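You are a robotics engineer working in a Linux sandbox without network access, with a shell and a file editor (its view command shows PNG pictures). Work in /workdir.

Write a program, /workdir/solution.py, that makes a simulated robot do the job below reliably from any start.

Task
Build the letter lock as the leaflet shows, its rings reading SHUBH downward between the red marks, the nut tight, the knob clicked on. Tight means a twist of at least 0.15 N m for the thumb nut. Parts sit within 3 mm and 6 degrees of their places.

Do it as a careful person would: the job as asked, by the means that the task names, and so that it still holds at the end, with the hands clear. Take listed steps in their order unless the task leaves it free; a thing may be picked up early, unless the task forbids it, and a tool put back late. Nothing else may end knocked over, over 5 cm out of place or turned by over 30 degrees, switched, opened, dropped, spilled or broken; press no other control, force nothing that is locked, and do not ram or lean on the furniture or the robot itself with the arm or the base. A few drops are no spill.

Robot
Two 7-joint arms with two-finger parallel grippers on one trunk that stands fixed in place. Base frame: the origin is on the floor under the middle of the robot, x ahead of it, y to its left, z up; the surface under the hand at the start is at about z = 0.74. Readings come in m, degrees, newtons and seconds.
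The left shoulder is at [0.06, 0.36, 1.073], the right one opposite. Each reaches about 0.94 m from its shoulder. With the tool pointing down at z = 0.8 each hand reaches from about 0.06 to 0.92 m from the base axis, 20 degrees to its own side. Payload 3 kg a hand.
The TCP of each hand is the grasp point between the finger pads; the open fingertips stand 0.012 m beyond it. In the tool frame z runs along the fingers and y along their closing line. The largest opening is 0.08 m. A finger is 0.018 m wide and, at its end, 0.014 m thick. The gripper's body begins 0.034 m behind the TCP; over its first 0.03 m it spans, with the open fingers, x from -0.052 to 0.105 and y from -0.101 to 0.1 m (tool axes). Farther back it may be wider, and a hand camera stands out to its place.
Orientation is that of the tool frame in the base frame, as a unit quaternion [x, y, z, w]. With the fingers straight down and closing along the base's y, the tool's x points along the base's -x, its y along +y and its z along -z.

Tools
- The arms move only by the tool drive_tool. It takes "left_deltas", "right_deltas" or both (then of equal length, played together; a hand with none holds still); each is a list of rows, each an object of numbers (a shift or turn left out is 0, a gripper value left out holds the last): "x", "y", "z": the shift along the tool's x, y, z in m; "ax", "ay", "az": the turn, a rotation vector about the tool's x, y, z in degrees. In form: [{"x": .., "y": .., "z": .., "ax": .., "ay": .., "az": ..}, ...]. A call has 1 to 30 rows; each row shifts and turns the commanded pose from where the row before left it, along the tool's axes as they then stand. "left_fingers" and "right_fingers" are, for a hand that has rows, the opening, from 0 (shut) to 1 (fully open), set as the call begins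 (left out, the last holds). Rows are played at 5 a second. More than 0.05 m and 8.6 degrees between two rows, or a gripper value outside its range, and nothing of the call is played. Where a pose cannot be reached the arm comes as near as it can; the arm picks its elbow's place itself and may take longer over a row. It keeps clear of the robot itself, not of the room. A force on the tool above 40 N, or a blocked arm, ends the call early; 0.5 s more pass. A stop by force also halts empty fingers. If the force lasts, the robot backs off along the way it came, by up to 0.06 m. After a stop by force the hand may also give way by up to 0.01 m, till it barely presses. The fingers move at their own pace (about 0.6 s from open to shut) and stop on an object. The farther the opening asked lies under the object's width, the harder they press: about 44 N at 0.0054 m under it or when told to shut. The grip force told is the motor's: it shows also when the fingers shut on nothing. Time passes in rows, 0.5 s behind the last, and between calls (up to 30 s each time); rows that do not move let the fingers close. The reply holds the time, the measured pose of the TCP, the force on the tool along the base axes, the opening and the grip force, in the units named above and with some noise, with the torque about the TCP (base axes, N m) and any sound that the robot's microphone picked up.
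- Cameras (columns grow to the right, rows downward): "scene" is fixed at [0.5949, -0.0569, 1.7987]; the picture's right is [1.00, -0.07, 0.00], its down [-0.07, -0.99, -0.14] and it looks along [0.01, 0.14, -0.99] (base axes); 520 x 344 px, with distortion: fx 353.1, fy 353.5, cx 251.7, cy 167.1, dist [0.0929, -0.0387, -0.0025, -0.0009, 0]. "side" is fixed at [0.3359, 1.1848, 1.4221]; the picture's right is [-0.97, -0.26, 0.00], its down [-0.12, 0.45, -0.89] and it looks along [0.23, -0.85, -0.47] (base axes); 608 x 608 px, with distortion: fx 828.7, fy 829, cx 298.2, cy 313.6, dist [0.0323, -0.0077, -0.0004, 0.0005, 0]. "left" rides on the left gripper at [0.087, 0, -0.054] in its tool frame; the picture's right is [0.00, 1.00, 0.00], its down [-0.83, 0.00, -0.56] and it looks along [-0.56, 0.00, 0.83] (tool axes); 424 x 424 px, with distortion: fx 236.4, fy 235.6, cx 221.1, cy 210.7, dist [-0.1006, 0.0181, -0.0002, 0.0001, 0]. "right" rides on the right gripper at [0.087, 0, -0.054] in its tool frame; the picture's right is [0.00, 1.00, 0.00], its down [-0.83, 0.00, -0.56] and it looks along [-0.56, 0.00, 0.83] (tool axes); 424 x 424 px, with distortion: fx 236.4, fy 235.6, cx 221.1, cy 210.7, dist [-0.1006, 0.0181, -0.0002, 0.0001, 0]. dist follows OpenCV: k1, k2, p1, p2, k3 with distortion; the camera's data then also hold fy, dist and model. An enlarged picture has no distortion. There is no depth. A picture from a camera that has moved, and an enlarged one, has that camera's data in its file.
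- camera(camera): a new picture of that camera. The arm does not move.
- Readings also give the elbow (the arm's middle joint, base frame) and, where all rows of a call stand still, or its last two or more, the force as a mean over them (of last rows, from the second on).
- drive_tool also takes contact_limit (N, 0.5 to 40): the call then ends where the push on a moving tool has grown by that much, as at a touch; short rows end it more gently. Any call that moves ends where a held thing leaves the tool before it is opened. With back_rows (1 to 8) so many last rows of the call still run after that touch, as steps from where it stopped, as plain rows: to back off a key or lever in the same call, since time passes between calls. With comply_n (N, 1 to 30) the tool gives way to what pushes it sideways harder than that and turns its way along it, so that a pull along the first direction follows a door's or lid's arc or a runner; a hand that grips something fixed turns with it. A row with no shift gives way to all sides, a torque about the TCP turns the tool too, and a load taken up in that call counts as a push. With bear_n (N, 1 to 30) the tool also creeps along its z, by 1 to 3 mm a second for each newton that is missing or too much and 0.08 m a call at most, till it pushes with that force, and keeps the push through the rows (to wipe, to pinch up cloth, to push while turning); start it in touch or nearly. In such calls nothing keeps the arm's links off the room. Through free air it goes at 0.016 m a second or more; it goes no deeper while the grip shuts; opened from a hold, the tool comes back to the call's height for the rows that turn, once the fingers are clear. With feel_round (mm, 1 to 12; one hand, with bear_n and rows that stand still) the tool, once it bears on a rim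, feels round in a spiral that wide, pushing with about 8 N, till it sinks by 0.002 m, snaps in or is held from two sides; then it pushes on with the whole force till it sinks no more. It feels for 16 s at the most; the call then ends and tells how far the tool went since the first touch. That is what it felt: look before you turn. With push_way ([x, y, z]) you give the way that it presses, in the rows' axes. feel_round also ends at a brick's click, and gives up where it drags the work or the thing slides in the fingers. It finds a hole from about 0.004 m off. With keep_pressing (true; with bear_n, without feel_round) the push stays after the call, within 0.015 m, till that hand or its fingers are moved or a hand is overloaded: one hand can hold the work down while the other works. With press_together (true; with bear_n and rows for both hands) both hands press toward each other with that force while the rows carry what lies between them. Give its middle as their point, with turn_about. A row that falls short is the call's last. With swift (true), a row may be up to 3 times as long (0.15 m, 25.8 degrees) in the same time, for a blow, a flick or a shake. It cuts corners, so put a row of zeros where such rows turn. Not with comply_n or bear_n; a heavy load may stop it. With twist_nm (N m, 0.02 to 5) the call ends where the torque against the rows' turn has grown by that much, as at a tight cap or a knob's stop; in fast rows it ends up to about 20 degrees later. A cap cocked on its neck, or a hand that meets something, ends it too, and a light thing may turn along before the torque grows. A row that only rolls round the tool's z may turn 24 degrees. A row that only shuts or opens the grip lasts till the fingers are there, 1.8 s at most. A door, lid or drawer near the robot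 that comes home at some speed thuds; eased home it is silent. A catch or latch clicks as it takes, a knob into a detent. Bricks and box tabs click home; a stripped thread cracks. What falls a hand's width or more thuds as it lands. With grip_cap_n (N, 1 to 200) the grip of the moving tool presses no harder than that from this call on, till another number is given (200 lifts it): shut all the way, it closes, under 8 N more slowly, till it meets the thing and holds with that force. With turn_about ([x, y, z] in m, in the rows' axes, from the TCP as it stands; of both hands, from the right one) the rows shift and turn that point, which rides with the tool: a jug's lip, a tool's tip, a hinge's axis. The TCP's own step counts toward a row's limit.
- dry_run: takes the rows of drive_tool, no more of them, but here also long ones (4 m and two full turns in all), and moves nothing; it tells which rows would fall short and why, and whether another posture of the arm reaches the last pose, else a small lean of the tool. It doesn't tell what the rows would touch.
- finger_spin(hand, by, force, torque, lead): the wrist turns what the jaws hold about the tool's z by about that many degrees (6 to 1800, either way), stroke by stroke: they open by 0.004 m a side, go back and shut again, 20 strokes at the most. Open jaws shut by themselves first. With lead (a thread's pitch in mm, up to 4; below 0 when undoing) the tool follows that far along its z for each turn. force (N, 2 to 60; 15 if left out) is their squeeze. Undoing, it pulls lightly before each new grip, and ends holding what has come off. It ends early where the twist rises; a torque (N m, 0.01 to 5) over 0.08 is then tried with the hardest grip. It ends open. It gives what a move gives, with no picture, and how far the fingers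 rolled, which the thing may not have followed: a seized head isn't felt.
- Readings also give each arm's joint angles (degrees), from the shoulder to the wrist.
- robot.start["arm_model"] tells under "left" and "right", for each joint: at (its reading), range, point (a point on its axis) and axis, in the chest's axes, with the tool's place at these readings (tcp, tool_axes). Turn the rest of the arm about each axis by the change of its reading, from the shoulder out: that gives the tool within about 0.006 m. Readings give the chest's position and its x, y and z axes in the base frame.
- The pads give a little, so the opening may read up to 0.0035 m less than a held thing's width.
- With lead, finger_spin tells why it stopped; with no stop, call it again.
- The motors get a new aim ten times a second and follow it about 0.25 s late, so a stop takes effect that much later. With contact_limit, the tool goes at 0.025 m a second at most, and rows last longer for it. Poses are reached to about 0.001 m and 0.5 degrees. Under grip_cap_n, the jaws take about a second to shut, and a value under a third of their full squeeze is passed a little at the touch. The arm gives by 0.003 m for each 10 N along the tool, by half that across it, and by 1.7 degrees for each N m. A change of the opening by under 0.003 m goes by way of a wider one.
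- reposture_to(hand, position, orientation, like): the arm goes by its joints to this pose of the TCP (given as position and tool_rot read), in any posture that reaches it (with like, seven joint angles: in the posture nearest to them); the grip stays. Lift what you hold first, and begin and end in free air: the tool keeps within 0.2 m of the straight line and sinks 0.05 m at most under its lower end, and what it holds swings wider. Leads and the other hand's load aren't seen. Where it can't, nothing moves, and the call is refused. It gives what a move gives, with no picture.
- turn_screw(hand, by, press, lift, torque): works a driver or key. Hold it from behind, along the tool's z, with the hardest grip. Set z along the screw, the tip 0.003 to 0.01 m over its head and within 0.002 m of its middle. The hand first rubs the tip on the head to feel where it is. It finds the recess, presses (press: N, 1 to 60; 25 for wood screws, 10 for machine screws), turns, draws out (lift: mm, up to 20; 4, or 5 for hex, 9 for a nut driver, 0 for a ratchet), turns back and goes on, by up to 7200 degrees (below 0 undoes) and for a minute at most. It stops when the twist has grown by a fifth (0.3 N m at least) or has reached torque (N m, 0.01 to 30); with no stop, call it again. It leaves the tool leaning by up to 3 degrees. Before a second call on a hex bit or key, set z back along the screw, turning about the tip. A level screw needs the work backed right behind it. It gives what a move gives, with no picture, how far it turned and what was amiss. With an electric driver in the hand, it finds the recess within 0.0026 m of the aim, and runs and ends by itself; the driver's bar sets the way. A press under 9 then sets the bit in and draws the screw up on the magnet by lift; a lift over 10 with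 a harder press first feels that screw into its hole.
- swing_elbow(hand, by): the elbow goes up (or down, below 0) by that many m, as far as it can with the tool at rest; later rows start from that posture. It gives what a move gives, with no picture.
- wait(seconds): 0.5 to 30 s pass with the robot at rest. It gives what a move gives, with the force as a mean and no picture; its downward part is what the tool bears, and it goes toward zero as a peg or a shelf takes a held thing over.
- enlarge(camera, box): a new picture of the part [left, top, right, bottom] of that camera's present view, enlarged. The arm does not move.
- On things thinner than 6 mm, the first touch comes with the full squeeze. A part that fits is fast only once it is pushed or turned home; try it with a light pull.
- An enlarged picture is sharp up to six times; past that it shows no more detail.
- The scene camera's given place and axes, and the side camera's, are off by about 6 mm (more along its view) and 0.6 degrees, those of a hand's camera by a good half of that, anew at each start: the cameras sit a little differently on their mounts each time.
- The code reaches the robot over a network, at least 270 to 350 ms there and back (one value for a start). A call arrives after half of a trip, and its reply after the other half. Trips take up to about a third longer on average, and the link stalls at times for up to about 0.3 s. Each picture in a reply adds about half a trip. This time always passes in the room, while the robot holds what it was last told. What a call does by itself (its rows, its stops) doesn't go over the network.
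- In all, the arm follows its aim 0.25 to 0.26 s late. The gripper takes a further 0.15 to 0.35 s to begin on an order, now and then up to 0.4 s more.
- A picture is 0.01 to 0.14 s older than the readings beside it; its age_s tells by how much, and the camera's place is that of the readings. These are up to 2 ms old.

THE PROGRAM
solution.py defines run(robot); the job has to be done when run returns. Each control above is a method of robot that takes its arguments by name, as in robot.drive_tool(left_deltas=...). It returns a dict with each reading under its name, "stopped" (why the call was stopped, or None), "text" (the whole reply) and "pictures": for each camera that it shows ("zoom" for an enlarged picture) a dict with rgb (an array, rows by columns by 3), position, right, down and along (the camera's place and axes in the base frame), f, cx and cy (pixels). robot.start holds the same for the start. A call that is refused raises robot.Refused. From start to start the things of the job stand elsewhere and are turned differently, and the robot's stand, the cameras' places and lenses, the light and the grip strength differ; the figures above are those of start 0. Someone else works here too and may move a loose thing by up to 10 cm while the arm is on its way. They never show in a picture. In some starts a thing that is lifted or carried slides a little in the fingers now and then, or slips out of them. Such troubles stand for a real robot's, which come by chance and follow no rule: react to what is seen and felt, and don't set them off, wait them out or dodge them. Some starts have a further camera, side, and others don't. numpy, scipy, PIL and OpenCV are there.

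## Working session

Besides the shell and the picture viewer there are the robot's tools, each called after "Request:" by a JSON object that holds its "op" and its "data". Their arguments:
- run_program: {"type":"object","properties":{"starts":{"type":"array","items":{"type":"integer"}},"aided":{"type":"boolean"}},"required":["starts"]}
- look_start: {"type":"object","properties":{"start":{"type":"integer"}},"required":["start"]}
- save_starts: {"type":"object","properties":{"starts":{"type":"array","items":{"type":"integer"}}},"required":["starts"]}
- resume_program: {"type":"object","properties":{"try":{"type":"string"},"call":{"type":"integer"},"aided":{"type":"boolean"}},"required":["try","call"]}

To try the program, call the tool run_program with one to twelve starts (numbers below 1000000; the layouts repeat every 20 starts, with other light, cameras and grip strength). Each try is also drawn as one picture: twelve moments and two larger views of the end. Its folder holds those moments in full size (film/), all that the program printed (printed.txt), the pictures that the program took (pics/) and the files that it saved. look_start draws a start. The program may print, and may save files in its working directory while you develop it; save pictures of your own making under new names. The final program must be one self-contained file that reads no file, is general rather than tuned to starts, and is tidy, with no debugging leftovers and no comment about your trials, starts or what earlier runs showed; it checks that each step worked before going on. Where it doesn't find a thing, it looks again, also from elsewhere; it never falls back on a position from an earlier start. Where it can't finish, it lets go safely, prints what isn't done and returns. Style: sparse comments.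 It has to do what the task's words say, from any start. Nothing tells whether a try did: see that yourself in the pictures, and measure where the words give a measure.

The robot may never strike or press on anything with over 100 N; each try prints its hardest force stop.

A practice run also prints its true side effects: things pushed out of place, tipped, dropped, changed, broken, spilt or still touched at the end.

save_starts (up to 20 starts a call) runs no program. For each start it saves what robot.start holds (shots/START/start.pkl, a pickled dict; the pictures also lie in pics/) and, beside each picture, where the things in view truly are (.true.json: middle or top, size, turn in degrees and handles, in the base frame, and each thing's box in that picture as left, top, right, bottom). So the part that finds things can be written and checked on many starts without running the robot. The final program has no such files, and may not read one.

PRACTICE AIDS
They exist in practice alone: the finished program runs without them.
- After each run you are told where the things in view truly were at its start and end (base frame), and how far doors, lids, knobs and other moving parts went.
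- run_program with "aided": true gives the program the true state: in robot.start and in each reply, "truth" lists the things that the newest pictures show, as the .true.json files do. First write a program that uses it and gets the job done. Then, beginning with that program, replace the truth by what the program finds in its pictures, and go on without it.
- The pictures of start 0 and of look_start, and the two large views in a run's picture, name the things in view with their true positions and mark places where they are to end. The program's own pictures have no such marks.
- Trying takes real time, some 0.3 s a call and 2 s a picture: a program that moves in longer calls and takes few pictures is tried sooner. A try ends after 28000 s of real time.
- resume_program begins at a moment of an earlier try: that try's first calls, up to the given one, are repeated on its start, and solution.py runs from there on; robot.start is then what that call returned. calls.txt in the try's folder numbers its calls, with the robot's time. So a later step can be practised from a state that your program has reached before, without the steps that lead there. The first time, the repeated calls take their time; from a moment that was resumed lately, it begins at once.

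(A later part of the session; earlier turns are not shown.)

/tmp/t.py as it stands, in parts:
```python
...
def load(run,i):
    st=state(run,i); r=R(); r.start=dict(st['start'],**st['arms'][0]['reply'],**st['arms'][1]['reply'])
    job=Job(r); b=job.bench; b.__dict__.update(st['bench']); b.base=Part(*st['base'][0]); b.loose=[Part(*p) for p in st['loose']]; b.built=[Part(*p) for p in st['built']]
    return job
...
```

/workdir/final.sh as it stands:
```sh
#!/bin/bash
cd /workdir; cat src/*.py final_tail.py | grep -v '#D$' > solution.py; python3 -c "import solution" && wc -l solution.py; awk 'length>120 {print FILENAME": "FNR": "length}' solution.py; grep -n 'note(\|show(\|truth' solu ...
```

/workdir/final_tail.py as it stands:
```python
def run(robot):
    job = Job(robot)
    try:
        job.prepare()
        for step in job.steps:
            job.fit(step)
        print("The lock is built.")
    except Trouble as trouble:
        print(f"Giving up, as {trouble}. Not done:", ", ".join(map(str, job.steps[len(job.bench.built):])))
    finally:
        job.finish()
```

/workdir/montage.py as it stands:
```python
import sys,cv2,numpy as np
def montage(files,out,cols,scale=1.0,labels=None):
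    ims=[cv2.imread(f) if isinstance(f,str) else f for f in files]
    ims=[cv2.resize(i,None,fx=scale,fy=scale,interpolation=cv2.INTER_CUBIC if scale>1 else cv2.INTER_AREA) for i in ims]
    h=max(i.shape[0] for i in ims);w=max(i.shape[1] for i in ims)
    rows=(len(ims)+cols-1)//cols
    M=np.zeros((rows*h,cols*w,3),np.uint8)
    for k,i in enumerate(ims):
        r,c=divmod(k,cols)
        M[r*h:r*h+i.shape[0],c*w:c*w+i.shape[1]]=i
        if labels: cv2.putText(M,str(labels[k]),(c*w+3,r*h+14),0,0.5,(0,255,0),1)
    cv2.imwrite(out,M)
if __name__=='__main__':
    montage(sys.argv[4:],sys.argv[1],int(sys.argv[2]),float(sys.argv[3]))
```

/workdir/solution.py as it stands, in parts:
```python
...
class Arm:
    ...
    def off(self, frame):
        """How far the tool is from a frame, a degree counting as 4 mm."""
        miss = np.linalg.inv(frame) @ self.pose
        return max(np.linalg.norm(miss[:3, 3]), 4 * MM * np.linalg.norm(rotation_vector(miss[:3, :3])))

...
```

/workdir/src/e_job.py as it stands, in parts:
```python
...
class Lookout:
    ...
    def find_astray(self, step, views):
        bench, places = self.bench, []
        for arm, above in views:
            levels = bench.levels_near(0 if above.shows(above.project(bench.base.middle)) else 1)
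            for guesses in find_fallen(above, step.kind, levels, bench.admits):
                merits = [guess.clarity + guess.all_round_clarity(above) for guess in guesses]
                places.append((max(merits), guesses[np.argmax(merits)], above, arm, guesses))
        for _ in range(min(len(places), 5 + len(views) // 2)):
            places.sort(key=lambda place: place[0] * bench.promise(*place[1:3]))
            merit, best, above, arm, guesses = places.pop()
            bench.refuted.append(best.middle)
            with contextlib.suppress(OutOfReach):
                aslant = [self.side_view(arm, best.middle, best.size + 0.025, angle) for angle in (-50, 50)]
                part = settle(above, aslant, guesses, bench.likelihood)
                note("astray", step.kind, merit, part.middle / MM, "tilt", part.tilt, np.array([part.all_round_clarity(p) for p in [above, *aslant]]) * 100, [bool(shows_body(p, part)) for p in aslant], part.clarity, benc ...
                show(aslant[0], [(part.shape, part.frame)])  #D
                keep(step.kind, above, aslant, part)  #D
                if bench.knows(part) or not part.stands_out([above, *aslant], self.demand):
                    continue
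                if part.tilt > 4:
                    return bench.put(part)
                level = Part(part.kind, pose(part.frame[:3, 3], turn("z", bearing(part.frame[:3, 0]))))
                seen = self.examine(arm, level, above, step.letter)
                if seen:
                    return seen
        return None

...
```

```bash
cd /workdir; ./final.sh; cat > unused.py <<'E'
import ast,collections
t=ast.parse(open('solution.py').read())
use=collections.Counter()
for n in ast.walk(t):
    if isinstance(n,ast.Name) and isinstance(n.ctx,ast.Load): use[n.id]+=1
    if isinstance(n,ast.Attribute) and isinstance(n.ctx,ast.Load): use[n.attr]+=1
for n in ast.walk(t):
    if isinstance(n,(ast.FunctionDef,ast.ClassDef)) and not use[n.name] and not n.name.startswith('__'): print('unused def',n.name)
    if isinstance(n,ast.Attribute) and isinstance(n.ctx,ast.Store) and not use[n.attr]: print('unused attr',n.attr,n.lineno)
    if isinstance(n,ast.alias) and not use[n.asname or n.name]: print('unused import',n.name)
    if isinstance(n,ast.FunctionDef):
        L={m.id for m in ast.walk(n) if isinstance(m,ast.Name) and isinstance(m.ctx,ast.Load)}
        for m in ast.walk(n):
            if isinstance(m,ast.Name) and isinstance(m.ctx,ast.Store) and m.id not in L and m.id!='_': print('unused local',n.name,m.id,m.lineno)
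            if isinstance(m,ast.arg) and m.arg not in L and m.arg!='self': print('unused arg',n.name,m.arg)
for n in t.body:
    if isinstance(n,ast.Assign):
        for m in ast.walk(n):
            if isinstance(m,ast.Name) and isinstance(m.ctx,ast.Store) and not use[m.id]: print('unused global',m.id)
E
python3 unused.py; grep -n 'keep(\|#' solution.py
```

```text
1740 solution.py
unused def run
unused local find_astray merit 1385
16:CLEARANCE = 0.125  # above the mat, the hands pass over everything
18:SPARE = 0.012  # how much wider than a part the fingers open
413:# Metal of each part, with the radius and height (mm) of a circle on which it shows.
416:# The edge support that a part has in plain view.
420:# The letters round a ring, anticlockwise from above, as strokes in mm.
993:            if old.kind == "bar" and not old.doubted:  # It mirrors the mat and is easily missed.
1076:# A part's first grip is the one with which it is mounted.
1223:        costs += 8 * ways[:, 0] + 0.04 * np.abs(ways[:, 2])  # From behind a round top, they push as they slide off.
1573:        # The fingers centre the part, so an offset across them is the camera's error.
1628:        if resisted:  # It has started askew.
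```

```bash
cd /workdir; python3 - <<'E'
def sub(f,a,b):
    s=open(f).read(); assert s.count(a)==1,(f,a,s.count(a)); open(f,'w').write(s.replace(a,b))
sub('src/e_job.py',"            merit, best, above, arm, guesses = places.pop()\n","            merit = places[-1][0]  #D\n            best, above, arm, guesses = places.pop()[1:]\n")
sub('src/dd_plan.py',"""        costs += 8 * ways[:, 0] + 0.04 * np.abs(ways[:, 2])  # From behind a round top, they push as they slide off.
""","""        # Set down behind a round top, the fingertips push the part on even as they slide off it.
        costs += 8 * ways[:, 0] + 0.04 * np.abs(ways[:, 2])
""")
E
./final.sh; python3 unused.py; cp solution.py final_v17.py; cp -r src src_v17
```

```text
1741 solution.py
unused def run
```

Request:
{"op": "run_program", "data": {"starts": [100,101,102,103,104,105,106,107,108,109,110,111]}}

```text
start 100: the program ran to its end; ended at 1666 s after 626 calls; force stops 0; side effects: none; picture: runs/018_start100/film.png
truly, at the start (base frame, m): steel hub middle [0.564, 0.2, 0.764], turned 131.0 degrees; letter ring middle [0.574, -0.037, 0.763], turned -20.0 degrees; steel hub middle [0.574, 0.281, 0.764], turned -90.0 degrees; letter ring middle [0.574, -0.115, 0.763], turned 110.0 degrees; steel hub middle [0.574, 0.349, 0.764], turned -90.0 degrees; letter ring middle [0.574, -0.193, 0.763], turned -130.0 degrees; steel hub middle [0.629, 0.236, 0.764], turned -122.0 degrees; letter ring middle [0.649, -0.076, 0.763], turned 40.0 degrees; steel hub middle [0.637, 0.306, 0.764], turned 150.0 degrees; letter ring middle [0.649, -0.154, 0.763], turned -70.0 degrees; copper spacer middle [0.464, 0.38, 0.744], turned 6.0 degrees; shackle bar middle [0.734, -0.052,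 0.811], turned -90.0 degrees; end plate middle [0.734, 0.25, 0.771], turned -90.0 degrees; thumb nut middle [0.717, -0.112, 0.767], turned 77.0 degrees; bar knob middle [0.734, -0.192, 0.771], turned -90.0 degrees; lock spindle middle [0.629, 0.095, 0.812], turned -90.0 degrees
truly, at the end (base frame, m): steel hub middle [0.63, 0.113, 0.791], turned 130.0 degrees; letter ring middle [0.63, 0.113, 0.791], turned 67.0 degrees; steel hub middle [0.629, 0.114, 0.816], turned -91.0 degrees; letter ring middle [0.63, 0.113, 0.779], turned -113.0 degrees; steel hub middle [0.629, 0.114, 0.828], turned -91.0 degrees; letter ring middle [0.629, 0.114, 0.816], turned -114.0 degrees; steel hub middle [0.63, 0.114, 0.803], turned -122.0 degrees; letter ring middle [0.629, 0.113, 0.829], turned -24.0 degrees; steel hub middle [0.63, 0.113, 0.778], turned 150.0 degrees; letter ring middle [0.63, 0.113, 0.804], turned 157.0 degrees; copper spacer middle [0.63, 0.114, 0.838], turned -136.0 degrees; shackle bar middle [0.628, 0.068, 0.813], turned -90.0 degrees; end plate middle [0.629, 0.096, 0.846], turned -93.0 degrees; thumb nut middle [0.629, 0.114, 0.859], turned 45.0 degrees; bar knob middle [0.628, 0.068, 0.864], turned -91.0 degrees
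The lock is built.

start 101: the program ran to its end; ended at 1687 s after 620 calls; force stops 0; side effects: none; picture: runs/018_start101/film.png
truly, at the start (base frame, m): steel hub middle [0.674, 0.063, 0.764], turned -90.0 degrees; letter ring middle [0.661, -0.19, 0.763], turned -79.0 degrees; steel hub middle [0.674, 0.131, 0.764], turned -90.0 degrees; letter ring middle [0.674, -0.265, 0.763], turned 110.0 degrees; steel hub middle [0.674, 0.199, 0.764], turned -90.0 degrees; letter ring middle [0.674, -0.343, 0.763], turned -130.0 degrees; steel hub middle [0.743, 0.11, 0.764], turned 95.0 degrees; letter ring middle [0.749, -0.226, 0.763], turned 40.0 degrees; steel hub middle [0.744, 0.165, 0.764], turned -90.0 degrees; letter ring middle [0.749, -0.304, 0.763], turned -70.0 degrees; copper spacer middle [0.805, 0.18, 0.762], turned 29.0 degrees; shackle bar middle [0.834, -0.202, 0.811], turned -90.0 degrees; end plate middle [0.834, 0.1, 0.771], turned -90.0 degrees; thumb nut middle [0.834, -0.277, 0.767], turned -90.0 degrees; bar knob middle [0.832, -0.322, 0.771], turned 170.0 degrees; lock spindle middle [0.729, -0.055, 0.812], turned -90.0 degrees
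truly, at the end (base frame, m): steel hub middle [0.73, -0.036, 0.828], turned -113.0 degrees; letter ring middle [0.729, -0.036, 0.779], turned -113.0 degrees; steel hub middle [0.729, -0.036, 0.791], turned -116.0 degrees; letter ring middle [0.729, -0.036, 0.791], turned 67.0 degrees; steel hub middle [0.729, -0.036, 0.816], turned -90.0 degrees; letter ring middle [0.729, -0.037, 0.804], turned 157.0 degrees; steel hub middle [0.729, -0.036, 0.778], turned 90.0 degrees; letter ring middle [0.73, -0.037, 0.816], turned -114.0 degrees; steel hub middle [0.729, -0.037, 0.803], turned -115.0 degrees; letter ring middle [0.73, -0.037, 0.829], turned -23.0 degrees; copper spacer middle [0.73, -0.036, 0.838], turned 13.0 degrees; shackle bar middle [0.729, -0.082, 0.813], turned -65.0 degrees; end plate middle [0.729, -0.054, 0.846], turned -91.0 degrees; thumb nut middle [0.729, -0.036, 0.859], turned -113.0 degrees; bar knob middle [0.729, -0.082, 0.864], turned 165.0 degrees
hub: the hub is no longer where it was seen
The lock is built.

start 102: the program ran to its end; ended at 1509 s after 587 calls; force stops 0; side effects: none; picture: runs/018_start102/film.png
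truly, at the start (base frame, m): steel hub middle [0.574, 0.163, 0.764], turned -90.0 degrees; letter ring middle [0.574, -0.087, 0.763], turned -20.0 degrees; steel hub middle [0.567, 0.225, 0.764], turned -2.0 degrees; letter ring middle [0.574, -0.165, 0.763], turned 110.0 degrees; steel hub middle [0.578, 0.284, 0.764], turned 11.0 degrees; letter ring middle [0.574, -0.243, 0.763], turned -130.0 degrees; steel hub middle [0.643, 0.21, 0.764], turned -27.0 degrees; letter ring middle [0.649, -0.126, 0.763], turned 40.0 degrees; steel hub middle [0.644, 0.265, 0.764], turned -90.0 degrees; letter ring middle [0.649, -0.204, 0.763], turned -70.0 degrees; copper spacer middle [0.772, 0.178, 0.762], turned 4.0 degrees; shackle bar middle [0.734, -0.102, 0.811], turned -90.0 degrees; end plate middle [0.734, 0.2, 0.771], turned -90.0 degrees; thumb nut middle [0.717, -0.173, 0.767], turned -11.0 degrees; bar knob middle [0.734, -0.242, 0.771], turned -90.0 degrees; lock spindle middle [0.629, 0.045, 0.812], turned -90.0 degrees
truly, at the end (base frame, m): steel hub middle [0.629, 0.063, 0.791], turned -92.0 degrees; letter ring middle [0.63, 0.064, 0.779], turned -113.0 degrees; steel hub middle [0.63, 0.064, 0.778], turned 1.0 degrees; letter ring middle [0.629, 0.064, 0.804], turned 157.0 degrees; steel hub middle [0.629, 0.063, 0.803], turned 14.0 degrees; letter ring middle [0.63, 0.063, 0.791], turned 67.0 degrees; steel hub middle [0.629, 0.063, 0.828], turned -26.0 degrees; letter ring middle [0.63, 0.063, 0.816], turned -113.0 degrees; steel hub middle [0.629, 0.063, 0.816], turned -94.0 degrees; letter ring middle [0.629, 0.064, 0.829], turned -23.0 degrees; copper spacer middle [0.63, 0.063, 0.838], turned 1.0 degrees; shackle bar middle [0.629, 0.017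, 0.813], turned -90.0 degrees; end plate middle [0.629, 0.045, 0.846], turned -91.0 degrees; thumb nut middle [0.629, 0.063, 0.859], turned -31.0 degrees; bar knob middle [0.629, 0.017, 0.864], turned -90.0 degrees
The lock is built.

start 103: the program ran to its end; ended at 1693 s after 660 calls; force stops 0; side effects: none; picture: runs/018_start103/film.png
truly, at the start (base frame, m): steel hub middle [0.574, 0.113, 0.764], turned -90.0 degrees; letter ring middle [0.574, -0.137, 0.763], turned -20.0 degrees; steel hub middle [0.557, 0.175, 0.764], turned 154.0 degrees; letter ring middle [0.56, -0.213, 0.763], turned -50.0 degrees; steel hub middle [0.574, 0.249, 0.764], turned -90.0 degrees; letter ring middle [0.574, -0.293, 0.763], turned -130.0 degrees; steel hub middle [0.644, 0.147, 0.764], turned -90.0 degrees; letter ring middle [0.649, -0.176, 0.763], turned 40.0 degrees; steel hub middle [0.638, 0.195, 0.764], turned 96.0 degrees; letter ring middle [0.649, -0.254, 0.763], turned -70.0 degrees; copper spacer middle [0.572, 0.003, 0.762], turned -44.0 degrees; shackle bar middle [0.734, -0.152, 0.811], turned -90.0 degrees; end plate middle [0.734, 0.15, 0.771], turned -90.0 degrees; thumb nut middle [0.734, -0.227, 0.767], turned -90.0 degrees; bar knob middle [0.734, -0.292, 0.771], turned -90.0 degrees; lock spindle middle [0.629, -0.005, 0.812], turned -90.0 degrees
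truly, at the end (base frame, m): steel hub middle [0.63, 0.013, 0.778], turned -92.0 degrees; letter ring middle [0.63, 0.013, 0.791], turned 67.0 degrees; steel hub middle [0.63, 0.013, 0.791], turned 163.0 degrees; letter ring middle [0.63, 0.013, 0.779], turned -114.0 degrees; steel hub middle [0.63, 0.013, 0.803], turned -89.0 degrees; letter ring middle [0.63, 0.013, 0.816], turned -115.0 degrees; steel hub middle [0.63, 0.013, 0.816], turned -97.0 degrees; letter ring middle [0.629, 0.013, 0.829], turned -25.0 degrees; steel hub middle [0.629, 0.013, 0.828], turned 95.0 degrees; letter ring middle [0.63, 0.012, 0.804], turned 157.0 degrees; copper spacer middle [0.629, 0.013, 0.838], turned 104.0 degrees; shackle bar middle [0.628, -0.034, 0.813], turned -83.0 degrees; end plate middle [0.629, -0.005, 0.846], turned -91.0 degrees; thumb nut middle [0.629, 0.013, 0.859], turned -114.0 degrees; bar knob middle [0.628, -0.034, 0.864], turned -88.0 degrees
bar: the bar slipped out of the fingers
The lock is built.

start 104: the program ran to its end; ended at 1587 s after 583 calls; force stops 0; side effects: none; picture: runs/018_start104/film.png
truly, at the start (base frame, m): steel hub middle [0.624, 0.213, 0.764], turned -90.0 degrees; letter ring middle [0.624, -0.037, 0.763], turned -20.0 degrees; steel hub middle [0.611, 0.295, 0.764], turned -100.0 degrees; letter ring middle [0.624, -0.115, 0.763], turned 110.0 degrees; steel hub middle [0.624, 0.349, 0.764], turned -90.0 degrees; letter ring middle [0.624, -0.193, 0.763], turned -130.0 degrees; steel hub middle [0.694, 0.247, 0.764], turned -90.0 degrees; letter ring middle [0.699, -0.076, 0.763], turned 40.0 degrees; steel hub middle [0.679, 0.322, 0.764], turned 11.0 degrees; letter ring middle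 [0.699, -0.154, 0.763], turned -70.0 degrees; copper spacer middle [0.603, 0.142, 0.762], turned -150.0 degrees; shackle bar middle [0.784, -0.052, 0.811], turned -90.0 degrees; end plate middle [0.784, 0.25, 0.771], turned -90.0 degrees; thumb nut middle [0.784, -0.127, 0.767], turned -90.0 degrees; bar knob middle [0.784, -0.192, 0.771], turned -90.0 degrees; lock spindle middle [0.679, 0.095, 0.812], turned -90.0 degrees
truly, at the end (base frame, m): steel hub middle [0.68, 0.113, 0.816], turned -93.0 degrees; letter ring middle [0.68, 0.113, 0.779], turned -113.0 degrees; steel hub middle [0.68, 0.113, 0.778], turned -100.0 degrees; letter ring middle [0.68, 0.113, 0.791], turned 68.0 degrees; steel hub middle [0.68, 0.113, 0.791], turned -100.0 degrees; letter ring middle [0.679, 0.112, 0.804], turned 157.0 degrees; steel hub middle [0.679, 0.113, 0.803], turned -89.0 degrees; letter ring middle [0.68, 0.113, 0.816], turned -113.0 degrees; steel hub middle [0.679, 0.113, 0.828], turned 10.0 degrees; letter ring middle [0.68, 0.112, 0.829], turned -24.0 degrees; copper spacer middle [0.68, 0.112, 0.838], turned -152.0 degrees; shackle bar middle [0.679, 0.066, 0.813], turned -75.0 degrees; end plate middle [0.679, 0.094, 0.846], turned -91.0 degrees; thumb nut middle [0.679, 0.113, 0.859], turned -115.0 degrees; bar knob middle [0.679, 0.066, 0.864], turned -80.0 degrees
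The lock is built.

start 105: the program ran to its end; ended at 1570 s after 595 calls; force stops 0; side effects: none; picture: runs/018_start105/film.png
truly, at the start (base frame, m): steel hub middle [0.624, 0.063, 0.764], turned -90.0 degrees; letter ring middle [0.624, -0.187, 0.763], turned -20.0 degrees; steel hub middle [0.624, 0.131, 0.764], turned -90.0 degrees; letter ring middle [0.624, -0.265, 0.763], turned 110.0 degrees; steel hub middle [0.624, 0.199, 0.764], turned -90.0 degrees; letter ring middle [0.624, -0.343, 0.763], turned -130.0 degrees; steel hub middle [0.71, 0.085, 0.764], turned -161.0 degrees; letter ring middle [0.699, -0.226, 0.763], turned 40.0 degrees; steel hub middle [0.694, 0.165, 0.764], turned -90.0 degrees; letter ring middle [0.699, -0.304, 0.763], turned -70.0 degrees; copper spacer middle [0.776, 0.173, 0.762], turned -14.0 degrees; shackle bar middle [0.784, -0.202, 0.811], turned -90.0 degrees; end plate middle [0.784, 0.1, 0.771], turned -90.0 degrees; thumb nut middle [0.804, -0.262, 0.767], turned 148.0 degrees; bar knob middle [0.784, -0.342, 0.771], turned -90.0 degrees; lock spindle middle [0.679, -0.055, 0.812], turned -90.0 degrees
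truly, at the end (base frame, m): steel hub middle [0.68, -0.036, 0.803], turned -89.0 degrees; letter ring middle [0.679, -0.037, 0.779], turned -114.0 degrees; steel hub middle [0.679, -0.036, 0.778], turned -106.0 degrees; letter ring middle [0.68, -0.036, 0.791], turned 66.0 degrees; steel hub middle [0.68, -0.036, 0.791], turned -93.0 degrees; letter ring middle [0.68, -0.037, 0.804], turned 157.0 degrees; steel hub middle [0.679, -0.036, 0.816], turned -162.0 degrees; letter ring middle [0.679, -0.036, 0.816], turned -115.0 degrees; steel hub middle [0.679, -0.036, 0.828], turned -93.0 degrees; letter ring middle [0.679, -0.036, 0.829], turned -24.0 degrees; copper spacer middle [0.68, -0.036, 0.838], turned -24.0 degrees; shackle bar middle [0.678, -0.082, 0.813], turned -89.0 degrees; end plate middle [0.679, -0.054, 0.846], turned -91.0 degrees; thumb nut middle [0.68, -0.036, 0.859], turned 126.0 degrees; bar knob middle [0.678, -0.082, 0.864], turned -89.0 degrees
hub: the hub is no longer where it was seen
The lock is built.

start 106: the program ran to its end; ended at 1559 s after 594 calls; force stops 0; side effects: none; picture: runs/018_start106/film.png
truly, at the start (base frame, m): steel hub middle [0.624, 0.113, 0.764], turned -90.0 degrees; letter ring middle [0.624, -0.137, 0.763], turned -20.0 degrees; steel hub middle [0.624, 0.181, 0.764], turned -90.0 degrees; letter ring middle [0.624, -0.215, 0.763], turned 110.0 degrees; steel hub middle [0.624, 0.249, 0.764], turned -90.0 degrees; letter ring middle [0.624, -0.293, 0.763], turned -130.0 degrees; steel hub middle [0.678, 0.157, 0.764], turned 101.0 degrees; letter ring middle [0.699, -0.176, 0.763], turned 40.0 degrees; steel hub middle [0.694, 0.215, 0.764], turned -90.0 degrees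; letter ring middle [0.699, -0.254, 0.763], turned -70.0 degrees; copper spacer middle [0.772, -0.027, 0.762], turned -100.0 degrees; shackle bar middle [0.784, -0.152, 0.811], turned -90.0 degrees; end plate middle [0.784, 0.15, 0.771], turned -90.0 degrees; thumb nut middle [0.784, -0.227, 0.767], turned -90.0 degrees; bar knob middle [0.766, -0.303, 0.771], turned 21.0 degrees; lock spindle middle [0.679, -0.005, 0.812], turned -90.0 degrees
truly, at the end (base frame, m): steel hub middle [0.68, 0.013, 0.778], turned -90.0 degrees; letter ring middle [0.68, 0.013, 0.779], turned -113.0 degrees; steel hub middle [0.679, 0.013, 0.791], turned -90.0 degrees; letter ring middle [0.679, 0.012, 0.791], turned 67.0 degrees; steel hub middle [0.679, 0.013, 0.803], turned -90.0 degrees; letter ring middle [0.679, 0.012, 0.816], turned -114.0 degrees; steel hub middle [0.679, 0.013, 0.816], turned 84.0 degrees; letter ring middle [0.679, 0.012, 0.804], turned 158.0 degrees; steel hub middle [0.679, 0.013, 0.828], turned -90.0 degrees; letter ring middle [0.679, 0.013, 0.829], turned -24.0 degrees; copper spacer middle [0.679, 0.013, 0.838], turned -138.0 degrees; shackle bar middle [0.678, -0.033, 0.813], turned -81.0 degrees; end plate middle [0.679, -0.005, 0.846], turned -91.0 degrees; thumb nut middle [0.679, 0.013, 0.859], turned -110.0 degrees; bar knob middle [0.678, -0.033, 0.864], turned 22.0 degrees
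ring U: the ring is no longer where it was seen
The lock is built.

start 107: the program ran to its end; ended at 1637 s after 588 calls; force stops 0; side effects: none; picture: runs/018_start107/film.png
truly, at the start (base frame, m): steel hub middle [0.578, 0.135, 0.764], turned 8.0 degrees; letter ring middle [0.574, -0.137, 0.763], turned -20.0 degrees; steel hub middle [0.574, 0.181, 0.764], turned -90.0 degrees; letter ring middle [0.574, -0.215, 0.763], turned 110.0 degrees; steel hub middle [0.574, 0.249, 0.764], turned -90.0 degrees; letter ring middle [0.574, -0.293, 0.763], turned -130.0 degrees; steel hub middle [0.644, 0.147, 0.764], turned -90.0 degrees; letter ring middle [0.649, -0.176, 0.763], turned 40.0 degrees; steel hub middle [0.663, 0.199, 0.764], turned -154.0 degrees; letter ring middle [0.649, -0.254, 0.763], turned -70.0 degrees; copper spacer middle [0.762, 0.357, 0.762], turned 72.0 degrees; shackle bar middle [0.734, -0.152, 0.811], turned -90.0 degrees; end plate middle [0.734, 0.15, 0.771], turned -90.0 degrees; thumb nut middle [0.734, -0.227, 0.767], turned -90.0 degrees; bar knob middle [0.739, -0.308, 0.771], turned -104.0 degrees; lock spindle middle [0.629, -0.005, 0.812], turned -90.0 degrees
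truly, at the end (base frame, m): steel hub middle [0.63, 0.014, 0.778], turned 9.0 degrees; letter ring middle [0.63, 0.014, 0.779], turned -114.0 degrees; steel hub middle [0.63, 0.014, 0.791], turned -90.0 degrees; letter ring middle [0.63, 0.013, 0.804], turned 157.0 degrees; steel hub middle [0.629, 0.014, 0.803], turned -89.0 degrees; letter ring middle [0.63, 0.013, 0.791], turned 66.0 degrees; steel hub middle [0.63, 0.014, 0.828], turned -95.0 degrees; letter ring middle [0.63, 0.014, 0.816], turned -113.0 degrees; steel hub middle [0.63, 0.014, 0.816], turned -155.0 degrees; letter ring middle [0.63, 0.014, 0.829], turned -23.0 degrees; copper spacer middle [0.63, 0.014, 0.838], turned 71.0 degrees; shackle bar middle [0.629, -0.032, 0.813], turned -89.0 degrees; end plate middle [0.629, -0.004, 0.846], turned -91.0 degrees; thumb nut middle [0.63, 0.014, 0.859], turned -161.0 degrees; bar knob middle [0.629, -0.032, 0.864], turned -104.0 degrees
hub: the hub is no longer where it was seen
The lock is built.

start 108: the program ran to its end; ended at 1979 s after 715 calls; force stops 0; side effects: none; picture: runs/018_start108/film.png
truly, at the start (base frame, m): steel hub middle [0.674, 0.213, 0.764], turned -90.0 degrees; letter ring middle [0.674, -0.037, 0.763], turned -20.0 degrees; steel hub middle [0.674, 0.281, 0.764], turned -90.0 degrees; letter ring middle [0.674, -0.115, 0.763], turned 110.0 degrees; steel hub middle [0.685, 0.348, 0.764], turned 167.0 degrees; letter ring middle [0.674, -0.193, 0.763], turned -130.0 degrees; steel hub middle [0.744, 0.247, 0.764], turned -90.0 degrees; letter ring middle [0.749, -0.076, 0.763], turned 40.0 degrees; steel hub middle [0.744, 0.315, 0.764], turned -90.0 degrees; letter ring middle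 [0.749, -0.154, 0.763], turned -70.0 degrees; copper spacer middle [0.861, 0.309, 0.762], turned 79.0 degrees; shackle bar middle [0.834, -0.052, 0.811], turned -90.0 degrees; end plate middle [0.834, 0.25, 0.771], turned -90.0 degrees; thumb nut middle [0.834, -0.127, 0.767], turned -90.0 degrees; bar knob middle [0.834, -0.192, 0.771], turned -90.0 degrees; lock spindle middle [0.729, 0.095, 0.812], turned -90.0 degrees
truly, at the end (base frame, m): steel hub middle [0.73, 0.113, 0.778], turned -76.0 degrees; letter ring middle [0.73, 0.113, 0.779], turned -113.0 degrees; steel hub middle [0.729, 0.113, 0.791], turned -89.0 degrees; letter ring middle [0.729, 0.113, 0.791], turned 67.0 degrees; steel hub middle [0.729, 0.113, 0.803], turned 169.0 degrees; letter ring middle [0.729, 0.114, 0.804], turned 157.0 degrees; steel hub middle [0.729, 0.113, 0.816], turned -91.0 degrees; letter ring middle [0.729, 0.113, 0.816], turned -114.0 degrees; steel hub middle [0.73, 0.113, 0.828], turned -91.0 degrees; letter ring middle [0.729, 0.113, 0.829], turned -24.0 degrees; copper spacer middle [0.73, 0.113, 0.838], turned 84.0 degrees; shackle bar middle [0.729, 0.066, 0.813], turned 20.0 degrees; end plate middle [0.729, 0.095, 0.846], turned -92.0 degrees; thumb nut middle [0.729, 0.113, 0.859], turned 42.0 degrees; bar knob middle [0.729, 0.066, 0.864], turned -70.0 degrees
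plate: the left arm was stopped: stopped in row 4 (left hand): the held thing left the tool; the commanded pose is now the measured one
nut: the left arm was stopped: stopped in row 1 (left hand): the held thing left the tool; the commanded pose is now the measured one
The lock is built.

start 109: the program ran to its end; ended at 1498 s after 573 calls; force stops 0; side effects: none; picture: runs/018_start109/film.png
truly, at the start (base frame, m): steel hub middle [0.574, 0.113, 0.764], turned -90.0 degrees; letter ring middle [0.574, -0.137, 0.763], turned -20.0 degrees; steel hub middle [0.574, 0.181, 0.764], turned -90.0 degrees; letter ring middle [0.574, -0.215, 0.763], turned 110.0 degrees; steel hub middle [0.593, 0.265, 0.764], turned -128.0 degrees; letter ring middle [0.574, -0.293, 0.763], turned -130.0 degrees; steel hub middle [0.644, 0.147, 0.764], turned -90.0 degrees; letter ring middle [0.649, -0.176, 0.763], turned 40.0 degrees; steel hub middle [0.644, 0.215, 0.764], turned -90.0 degrees; letter ring middle [0.649, -0.254, 0.763], turned -70.0 degrees; copper spacer middle [0.776, 0.194, 0.762], turned 144.0 degrees; shackle bar middle [0.734, -0.152, 0.811], turned -90.0 degrees; end plate middle [0.734, 0.15, 0.771], turned -90.0 degrees; thumb nut middle [0.749, -0.213, 0.767], turned -52.0 degrees; bar knob middle [0.734, -0.292, 0.771], turned -90.0 degrees; lock spindle middle [0.629, -0.005, 0.812], turned -90.0 degrees
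truly, at the end (base frame, m): steel hub middle [0.629, 0.013, 0.778], turned -88.0 degrees; letter ring middle [0.629, 0.013, 0.779], turned -112.0 degrees; steel hub middle [0.629, 0.013, 0.791], turned -88.0 degrees; letter ring middle [0.628, 0.013, 0.804], turned 157.0 degrees; steel hub middle [0.629, 0.013, 0.803], turned -126.0 degrees; letter ring middle [0.629, 0.013, 0.791], turned 68.0 degrees; steel hub middle [0.629, 0.013, 0.816], turned -69.0 degrees; letter ring middle [0.629, 0.013, 0.816], turned -113.0 degrees; steel hub middle [0.629, 0.014, 0.828], turned -91.0 degrees; letter ring middle [0.63, 0.013, 0.829], turned -23.0 degrees; copper spacer middle [0.629, 0.013, 0.838], turned 144.0 degrees; shackle bar middle [0.629, -0.033, 0.813], turned -89.0 degrees; end plate middle [0.629, -0.005, 0.846], turned -91.0 degrees; thumb nut middle [0.629, 0.013, 0.859], turned -70.0 degrees; bar knob middle [0.629, -0.033, 0.864], turned -88.0 degrees
The lock is built.

start 110: the program ran to its end; ended at 1684 s after 608 calls; force stops 0; side effects: none; picture: runs/018_start110/film.png
truly, at the start (base frame, m): steel hub middle [0.562, 0.149, 0.764], turned 106.0 degrees; letter ring middle [0.556, -0.069, 0.763], turned 122.0 degrees; steel hub middle [0.574, 0.231, 0.764], turned -90.0 degrees; letter ring middle [0.569, -0.156, 0.763], turned 0.0 degrees; steel hub middle [0.574, 0.299, 0.764], turned -90.0 degrees; letter ring middle [0.574, -0.243, 0.763], turned -130.0 degrees; steel hub middle [0.644, 0.179, 0.764], turned -21.0 degrees; letter ring middle [0.649, -0.126, 0.763], turned 40.0 degrees; steel hub middle [0.644, 0.265, 0.764], turned -90.0 degrees; letter ring middle [0.649, -0.204, 0.763], turned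 -70.0 degrees; copper spacer middle [0.72, 0.033, 0.762], turned -132.0 degrees; shackle bar middle [0.734, -0.102, 0.811], turned -90.0 degrees; end plate middle [0.734, 0.2, 0.771], turned -90.0 degrees; thumb nut middle [0.734, -0.177, 0.767], turned -90.0 degrees; bar knob middle [0.734, -0.242, 0.771], turned -90.0 degrees; lock spindle middle [0.629, 0.045, 0.812], turned -90.0 degrees
truly, at the end (base frame, m): steel hub middle [0.629, 0.063, 0.778], turned 104.0 degrees; letter ring middle [0.629, 0.063, 0.779], turned -112.0 degrees; steel hub middle [0.629, 0.063, 0.816], turned -69.0 degrees; letter ring middle [0.629, 0.062, 0.804], turned 157.0 degrees; steel hub middle [0.629, 0.063, 0.791], turned -93.0 degrees; letter ring middle [0.629, 0.062, 0.791], turned 67.0 degrees; steel hub middle [0.629, 0.063, 0.803], turned -23.0 degrees; letter ring middle [0.629, 0.063, 0.816], turned -112.0 degrees; steel hub middle [0.629, 0.063, 0.828], turned -92.0 degrees; letter ring middle [0.629, 0.062, 0.829], turned -24.0 degrees; copper spacer middle [0.629, 0.063, 0.838], turned -134.0 degrees; shackle bar middle [0.628, 0.017, 0.813], turned -91.0 degrees; end plate middle [0.629, 0.045, 0.846], turned -93.0 degrees; thumb nut middle [0.629, 0.063, 0.859], turned -117.0 degrees; bar knob middle [0.628, 0.017, 0.864], turned -89.0 degrees
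hub: the hub is no longer where it was seen
The lock is built.

start 111: the program ran to its end; ended at 1665 s after 634 calls; force stops 0; side effects: none; picture: runs/018_start111/film.png
truly, at the start (base frame, m): steel hub middle [0.574, 0.063, 0.764], turned -90.0 degrees; letter ring middle [0.574, -0.187, 0.763], turned -20.0 degrees; steel hub middle [0.574, 0.131, 0.764], turned -90.0 degrees; letter ring middle [0.574, -0.265, 0.763], turned 110.0 degrees; steel hub middle [0.574, 0.199, 0.764], turned -90.0 degrees; letter ring middle [0.574, -0.343, 0.763], turned -130.0 degrees; steel hub middle [0.661, 0.111, 0.764], turned 73.0 degrees; letter ring middle [0.649, -0.226, 0.763], turned 40.0 degrees; steel hub middle [0.644, 0.165, 0.764], turned -90.0 degrees; letter ring middle [0.66, -0.31, 0.763], turned -169.0 degrees; copper spacer middle [0.694, 0.008, 0.762], turned -78.0 degrees; shackle bar middle [0.734, -0.202, 0.811], turned -90.0 degrees; end plate middle [0.734, 0.1, 0.771], turned -90.0 degrees; thumb nut middle [0.734, -0.277, 0.767], turned -90.0 degrees; bar knob middle [0.717, -0.322, 0.771], turned 92.0 degrees; lock spindle middle [0.629, -0.055, 0.812], turned -90.0 degrees
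truly, at the end (base frame, m): steel hub middle [0.629, -0.037, 0.791], turned -92.0 degrees; letter ring middle [0.63, -0.037, 0.779], turned -115.0 degrees; steel hub middle [0.63, -0.037, 0.778], turned -92.0 degrees; letter ring middle [0.629, -0.037, 0.791], turned 66.0 degrees; steel hub middle [0.629, -0.037, 0.803], turned -89.0 degrees; letter ring middle [0.629, -0.037, 0.804], turned 157.0 degrees; steel hub middle [0.629, -0.037, 0.816], turned 70.0 degrees; letter ring middle [0.629, -0.037, 0.816], turned -114.0 degrees; steel hub middle [0.629, -0.036, 0.828], turned -93.0 degrees; letter ring middle [0.63, -0.036, 0.829], turned -24.0 degrees; copper spacer middle [0.629, -0.037, 0.838], turned -78.0 degrees; shackle bar middle [0.628, -0.082, 0.813], turned -90.0 degrees; end plate middle [0.629, -0.055, 0.846], turned -92.0 degrees; thumb nut middle [0.629, -0.037, 0.859], turned -116.0 degrees; bar knob middle [0.628, -0.082, 0.864], turned 93.0 degrees
hub: the left arm was stopped: stopped in row 1 (left hand): the held thing left the tool; the commanded pose is now the measured one
hub: the left arm was stopped: stopped in row 4 (left hand): the held thing left the tool; the commanded pose is now the measured one
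hub: the hub is no longer where it was seen
The lock is built.
```

```bash
cd /workdir; ls runs/018_start100 runs/018_start100/film; ls runs/018_start100/pics | tail -5; tail -42 runs/018_start100/calls.txt | cut -c1-260
```

```text
runs/018_start100:
calls.txt
film
film.png
pics
printed.txt
solution.py

runs/018_start100/film:
00_0s.png
01_38s.png
02_106s.png
03_171s.png
04_243s.png
05_388s.png
06_541s.png
07_828s.png
08_969s.png
09_1136s.png
10_1443s.png
11_1666s.png
660_zoom.png
669_zoom.json
669_zoom.png
685_zoom.json
685_zoom.png
585 1578.6 s drive_tool
586 1581.0 s drive_tool
587 1583.3 s drive_tool
588 1584.9 s drive_tool
589 1586.0 s drive_tool
590 1588.4 s drive_tool
591 1588.7 s enlarge
592 1593.3 s drive_tool
593 1597.4 s drive_tool
594 1598.6 s drive_tool
595 1599.0 s enlarge
596 1604.0 s drive_tool
597 1605.2 s drive_tool
598 1605.5 s enlarge
599 1610.2 s drive_tool
600 1612.2 s drive_tool
601 1612.6 s enlarge
602 1614.8 s drive_tool
603 1616.6 s drive_tool
604 1618.9 s drive_tool
605 1620.3 s drive_tool
606 1622.9 s drive_tool
607 1625.0 s drive_tool
608 1626.6 s drive_tool
609 1629.6 s drive_tool
610 1629.9 s enlarge
611 1631.6 s drive_tool
612 1632.8 s drive_tool
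613 1634.6 s drive_tool
614 1636.0 s drive_tool
615 1638.3 s drive_tool
616 1640.5 s drive_tool
617 1644.6 s drive_tool
618 1647.5 s drive_tool
619 1649.2 s drive_tool
620 1650.8 s drive_tool
621 1653.0 s drive_tool
622 1654.6 s drive_tool
623 1655.7 s drive_tool
624 1660.1 s drive_tool
625 1660.5 s enlarge
626 1666.3 s drive_tool
```

View /workdir/runs/018_start108/film.png

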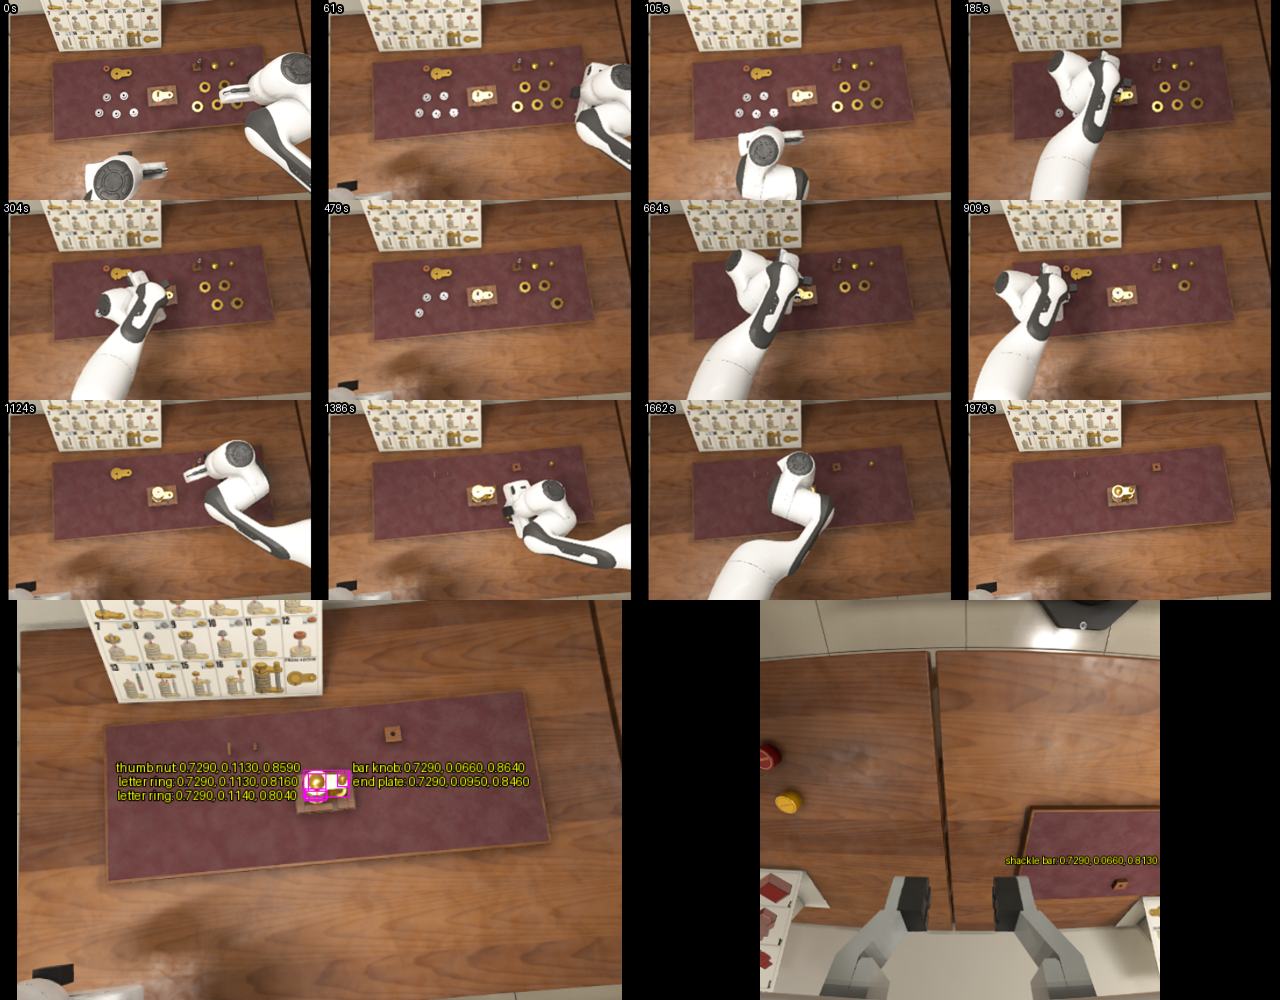

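```bash
cd /workdir; cat > endviews.py <<'E'
import sys,glob,json,cv2,numpy as np
sys.path.insert(0,'/workdir')
from montage import montage
ims=[]
for r in sorted(glob.glob(sys.argv[1])):
    Z=sorted(glob.glob(r+'/pics/*_zoom.json'),key=lambda f:int(f.split('/')[-1].split('_')[0]))
    P=[]
    for f in Z:
        d=json.load(open(f)); p=np.array(d['position']); a=np.array(d['along']); P.append((f,p,a))
    # last picture = knob on its seat; find the last picture aimed at the top ring's height on the lock's axis
    f,p,a=P[-1]; im=cv2.imread(f.replace('.json','.png')); cv2.putText(im,r[-3:],(4,24),0,.8,(255,255,0),2); last=im
    best=None
    for f,p,a in P[len(P)//2:]:
        im=cv2.imread(f.replace('.json','.png')); h=cv2.cvtColor(im,cv2.COLOR_BGR2HSV)
        paper=((h[...,1]<90)&(h[...,2]>110)&(h[...,0]>12)&(h[...,0]<45)).mean()
        if a[0]>.45 and p[0]<.68 and (best is None or paper>best[0]): best=(paper,im)
    ims+=[cv2.resize(x,(260,260),interpolation=cv2.INTER_AREA) for x in (last,best[1])]
montage(ims,'v/m.png',6)
E
python3 endviews.py 'runs/018_*'; for s in runs/018_*; do echo $s $(grep -c finger_spin $s/calls.txt) spins; done | tr '\n' ' '
```

```text
runs/018_start100 8 spins runs/018_start101 8 spins runs/018_start102 6 spins runs/018_start103 7 spins runs/018_start104 7 spins runs/018_start105 8 spins runs/018_start106 7 spins runs/018_start107 8 spins runs/018_start108 9 spins runs/018_start109 7 spins runs/018_start110 10 spins runs/018_start111 8 spins 
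```

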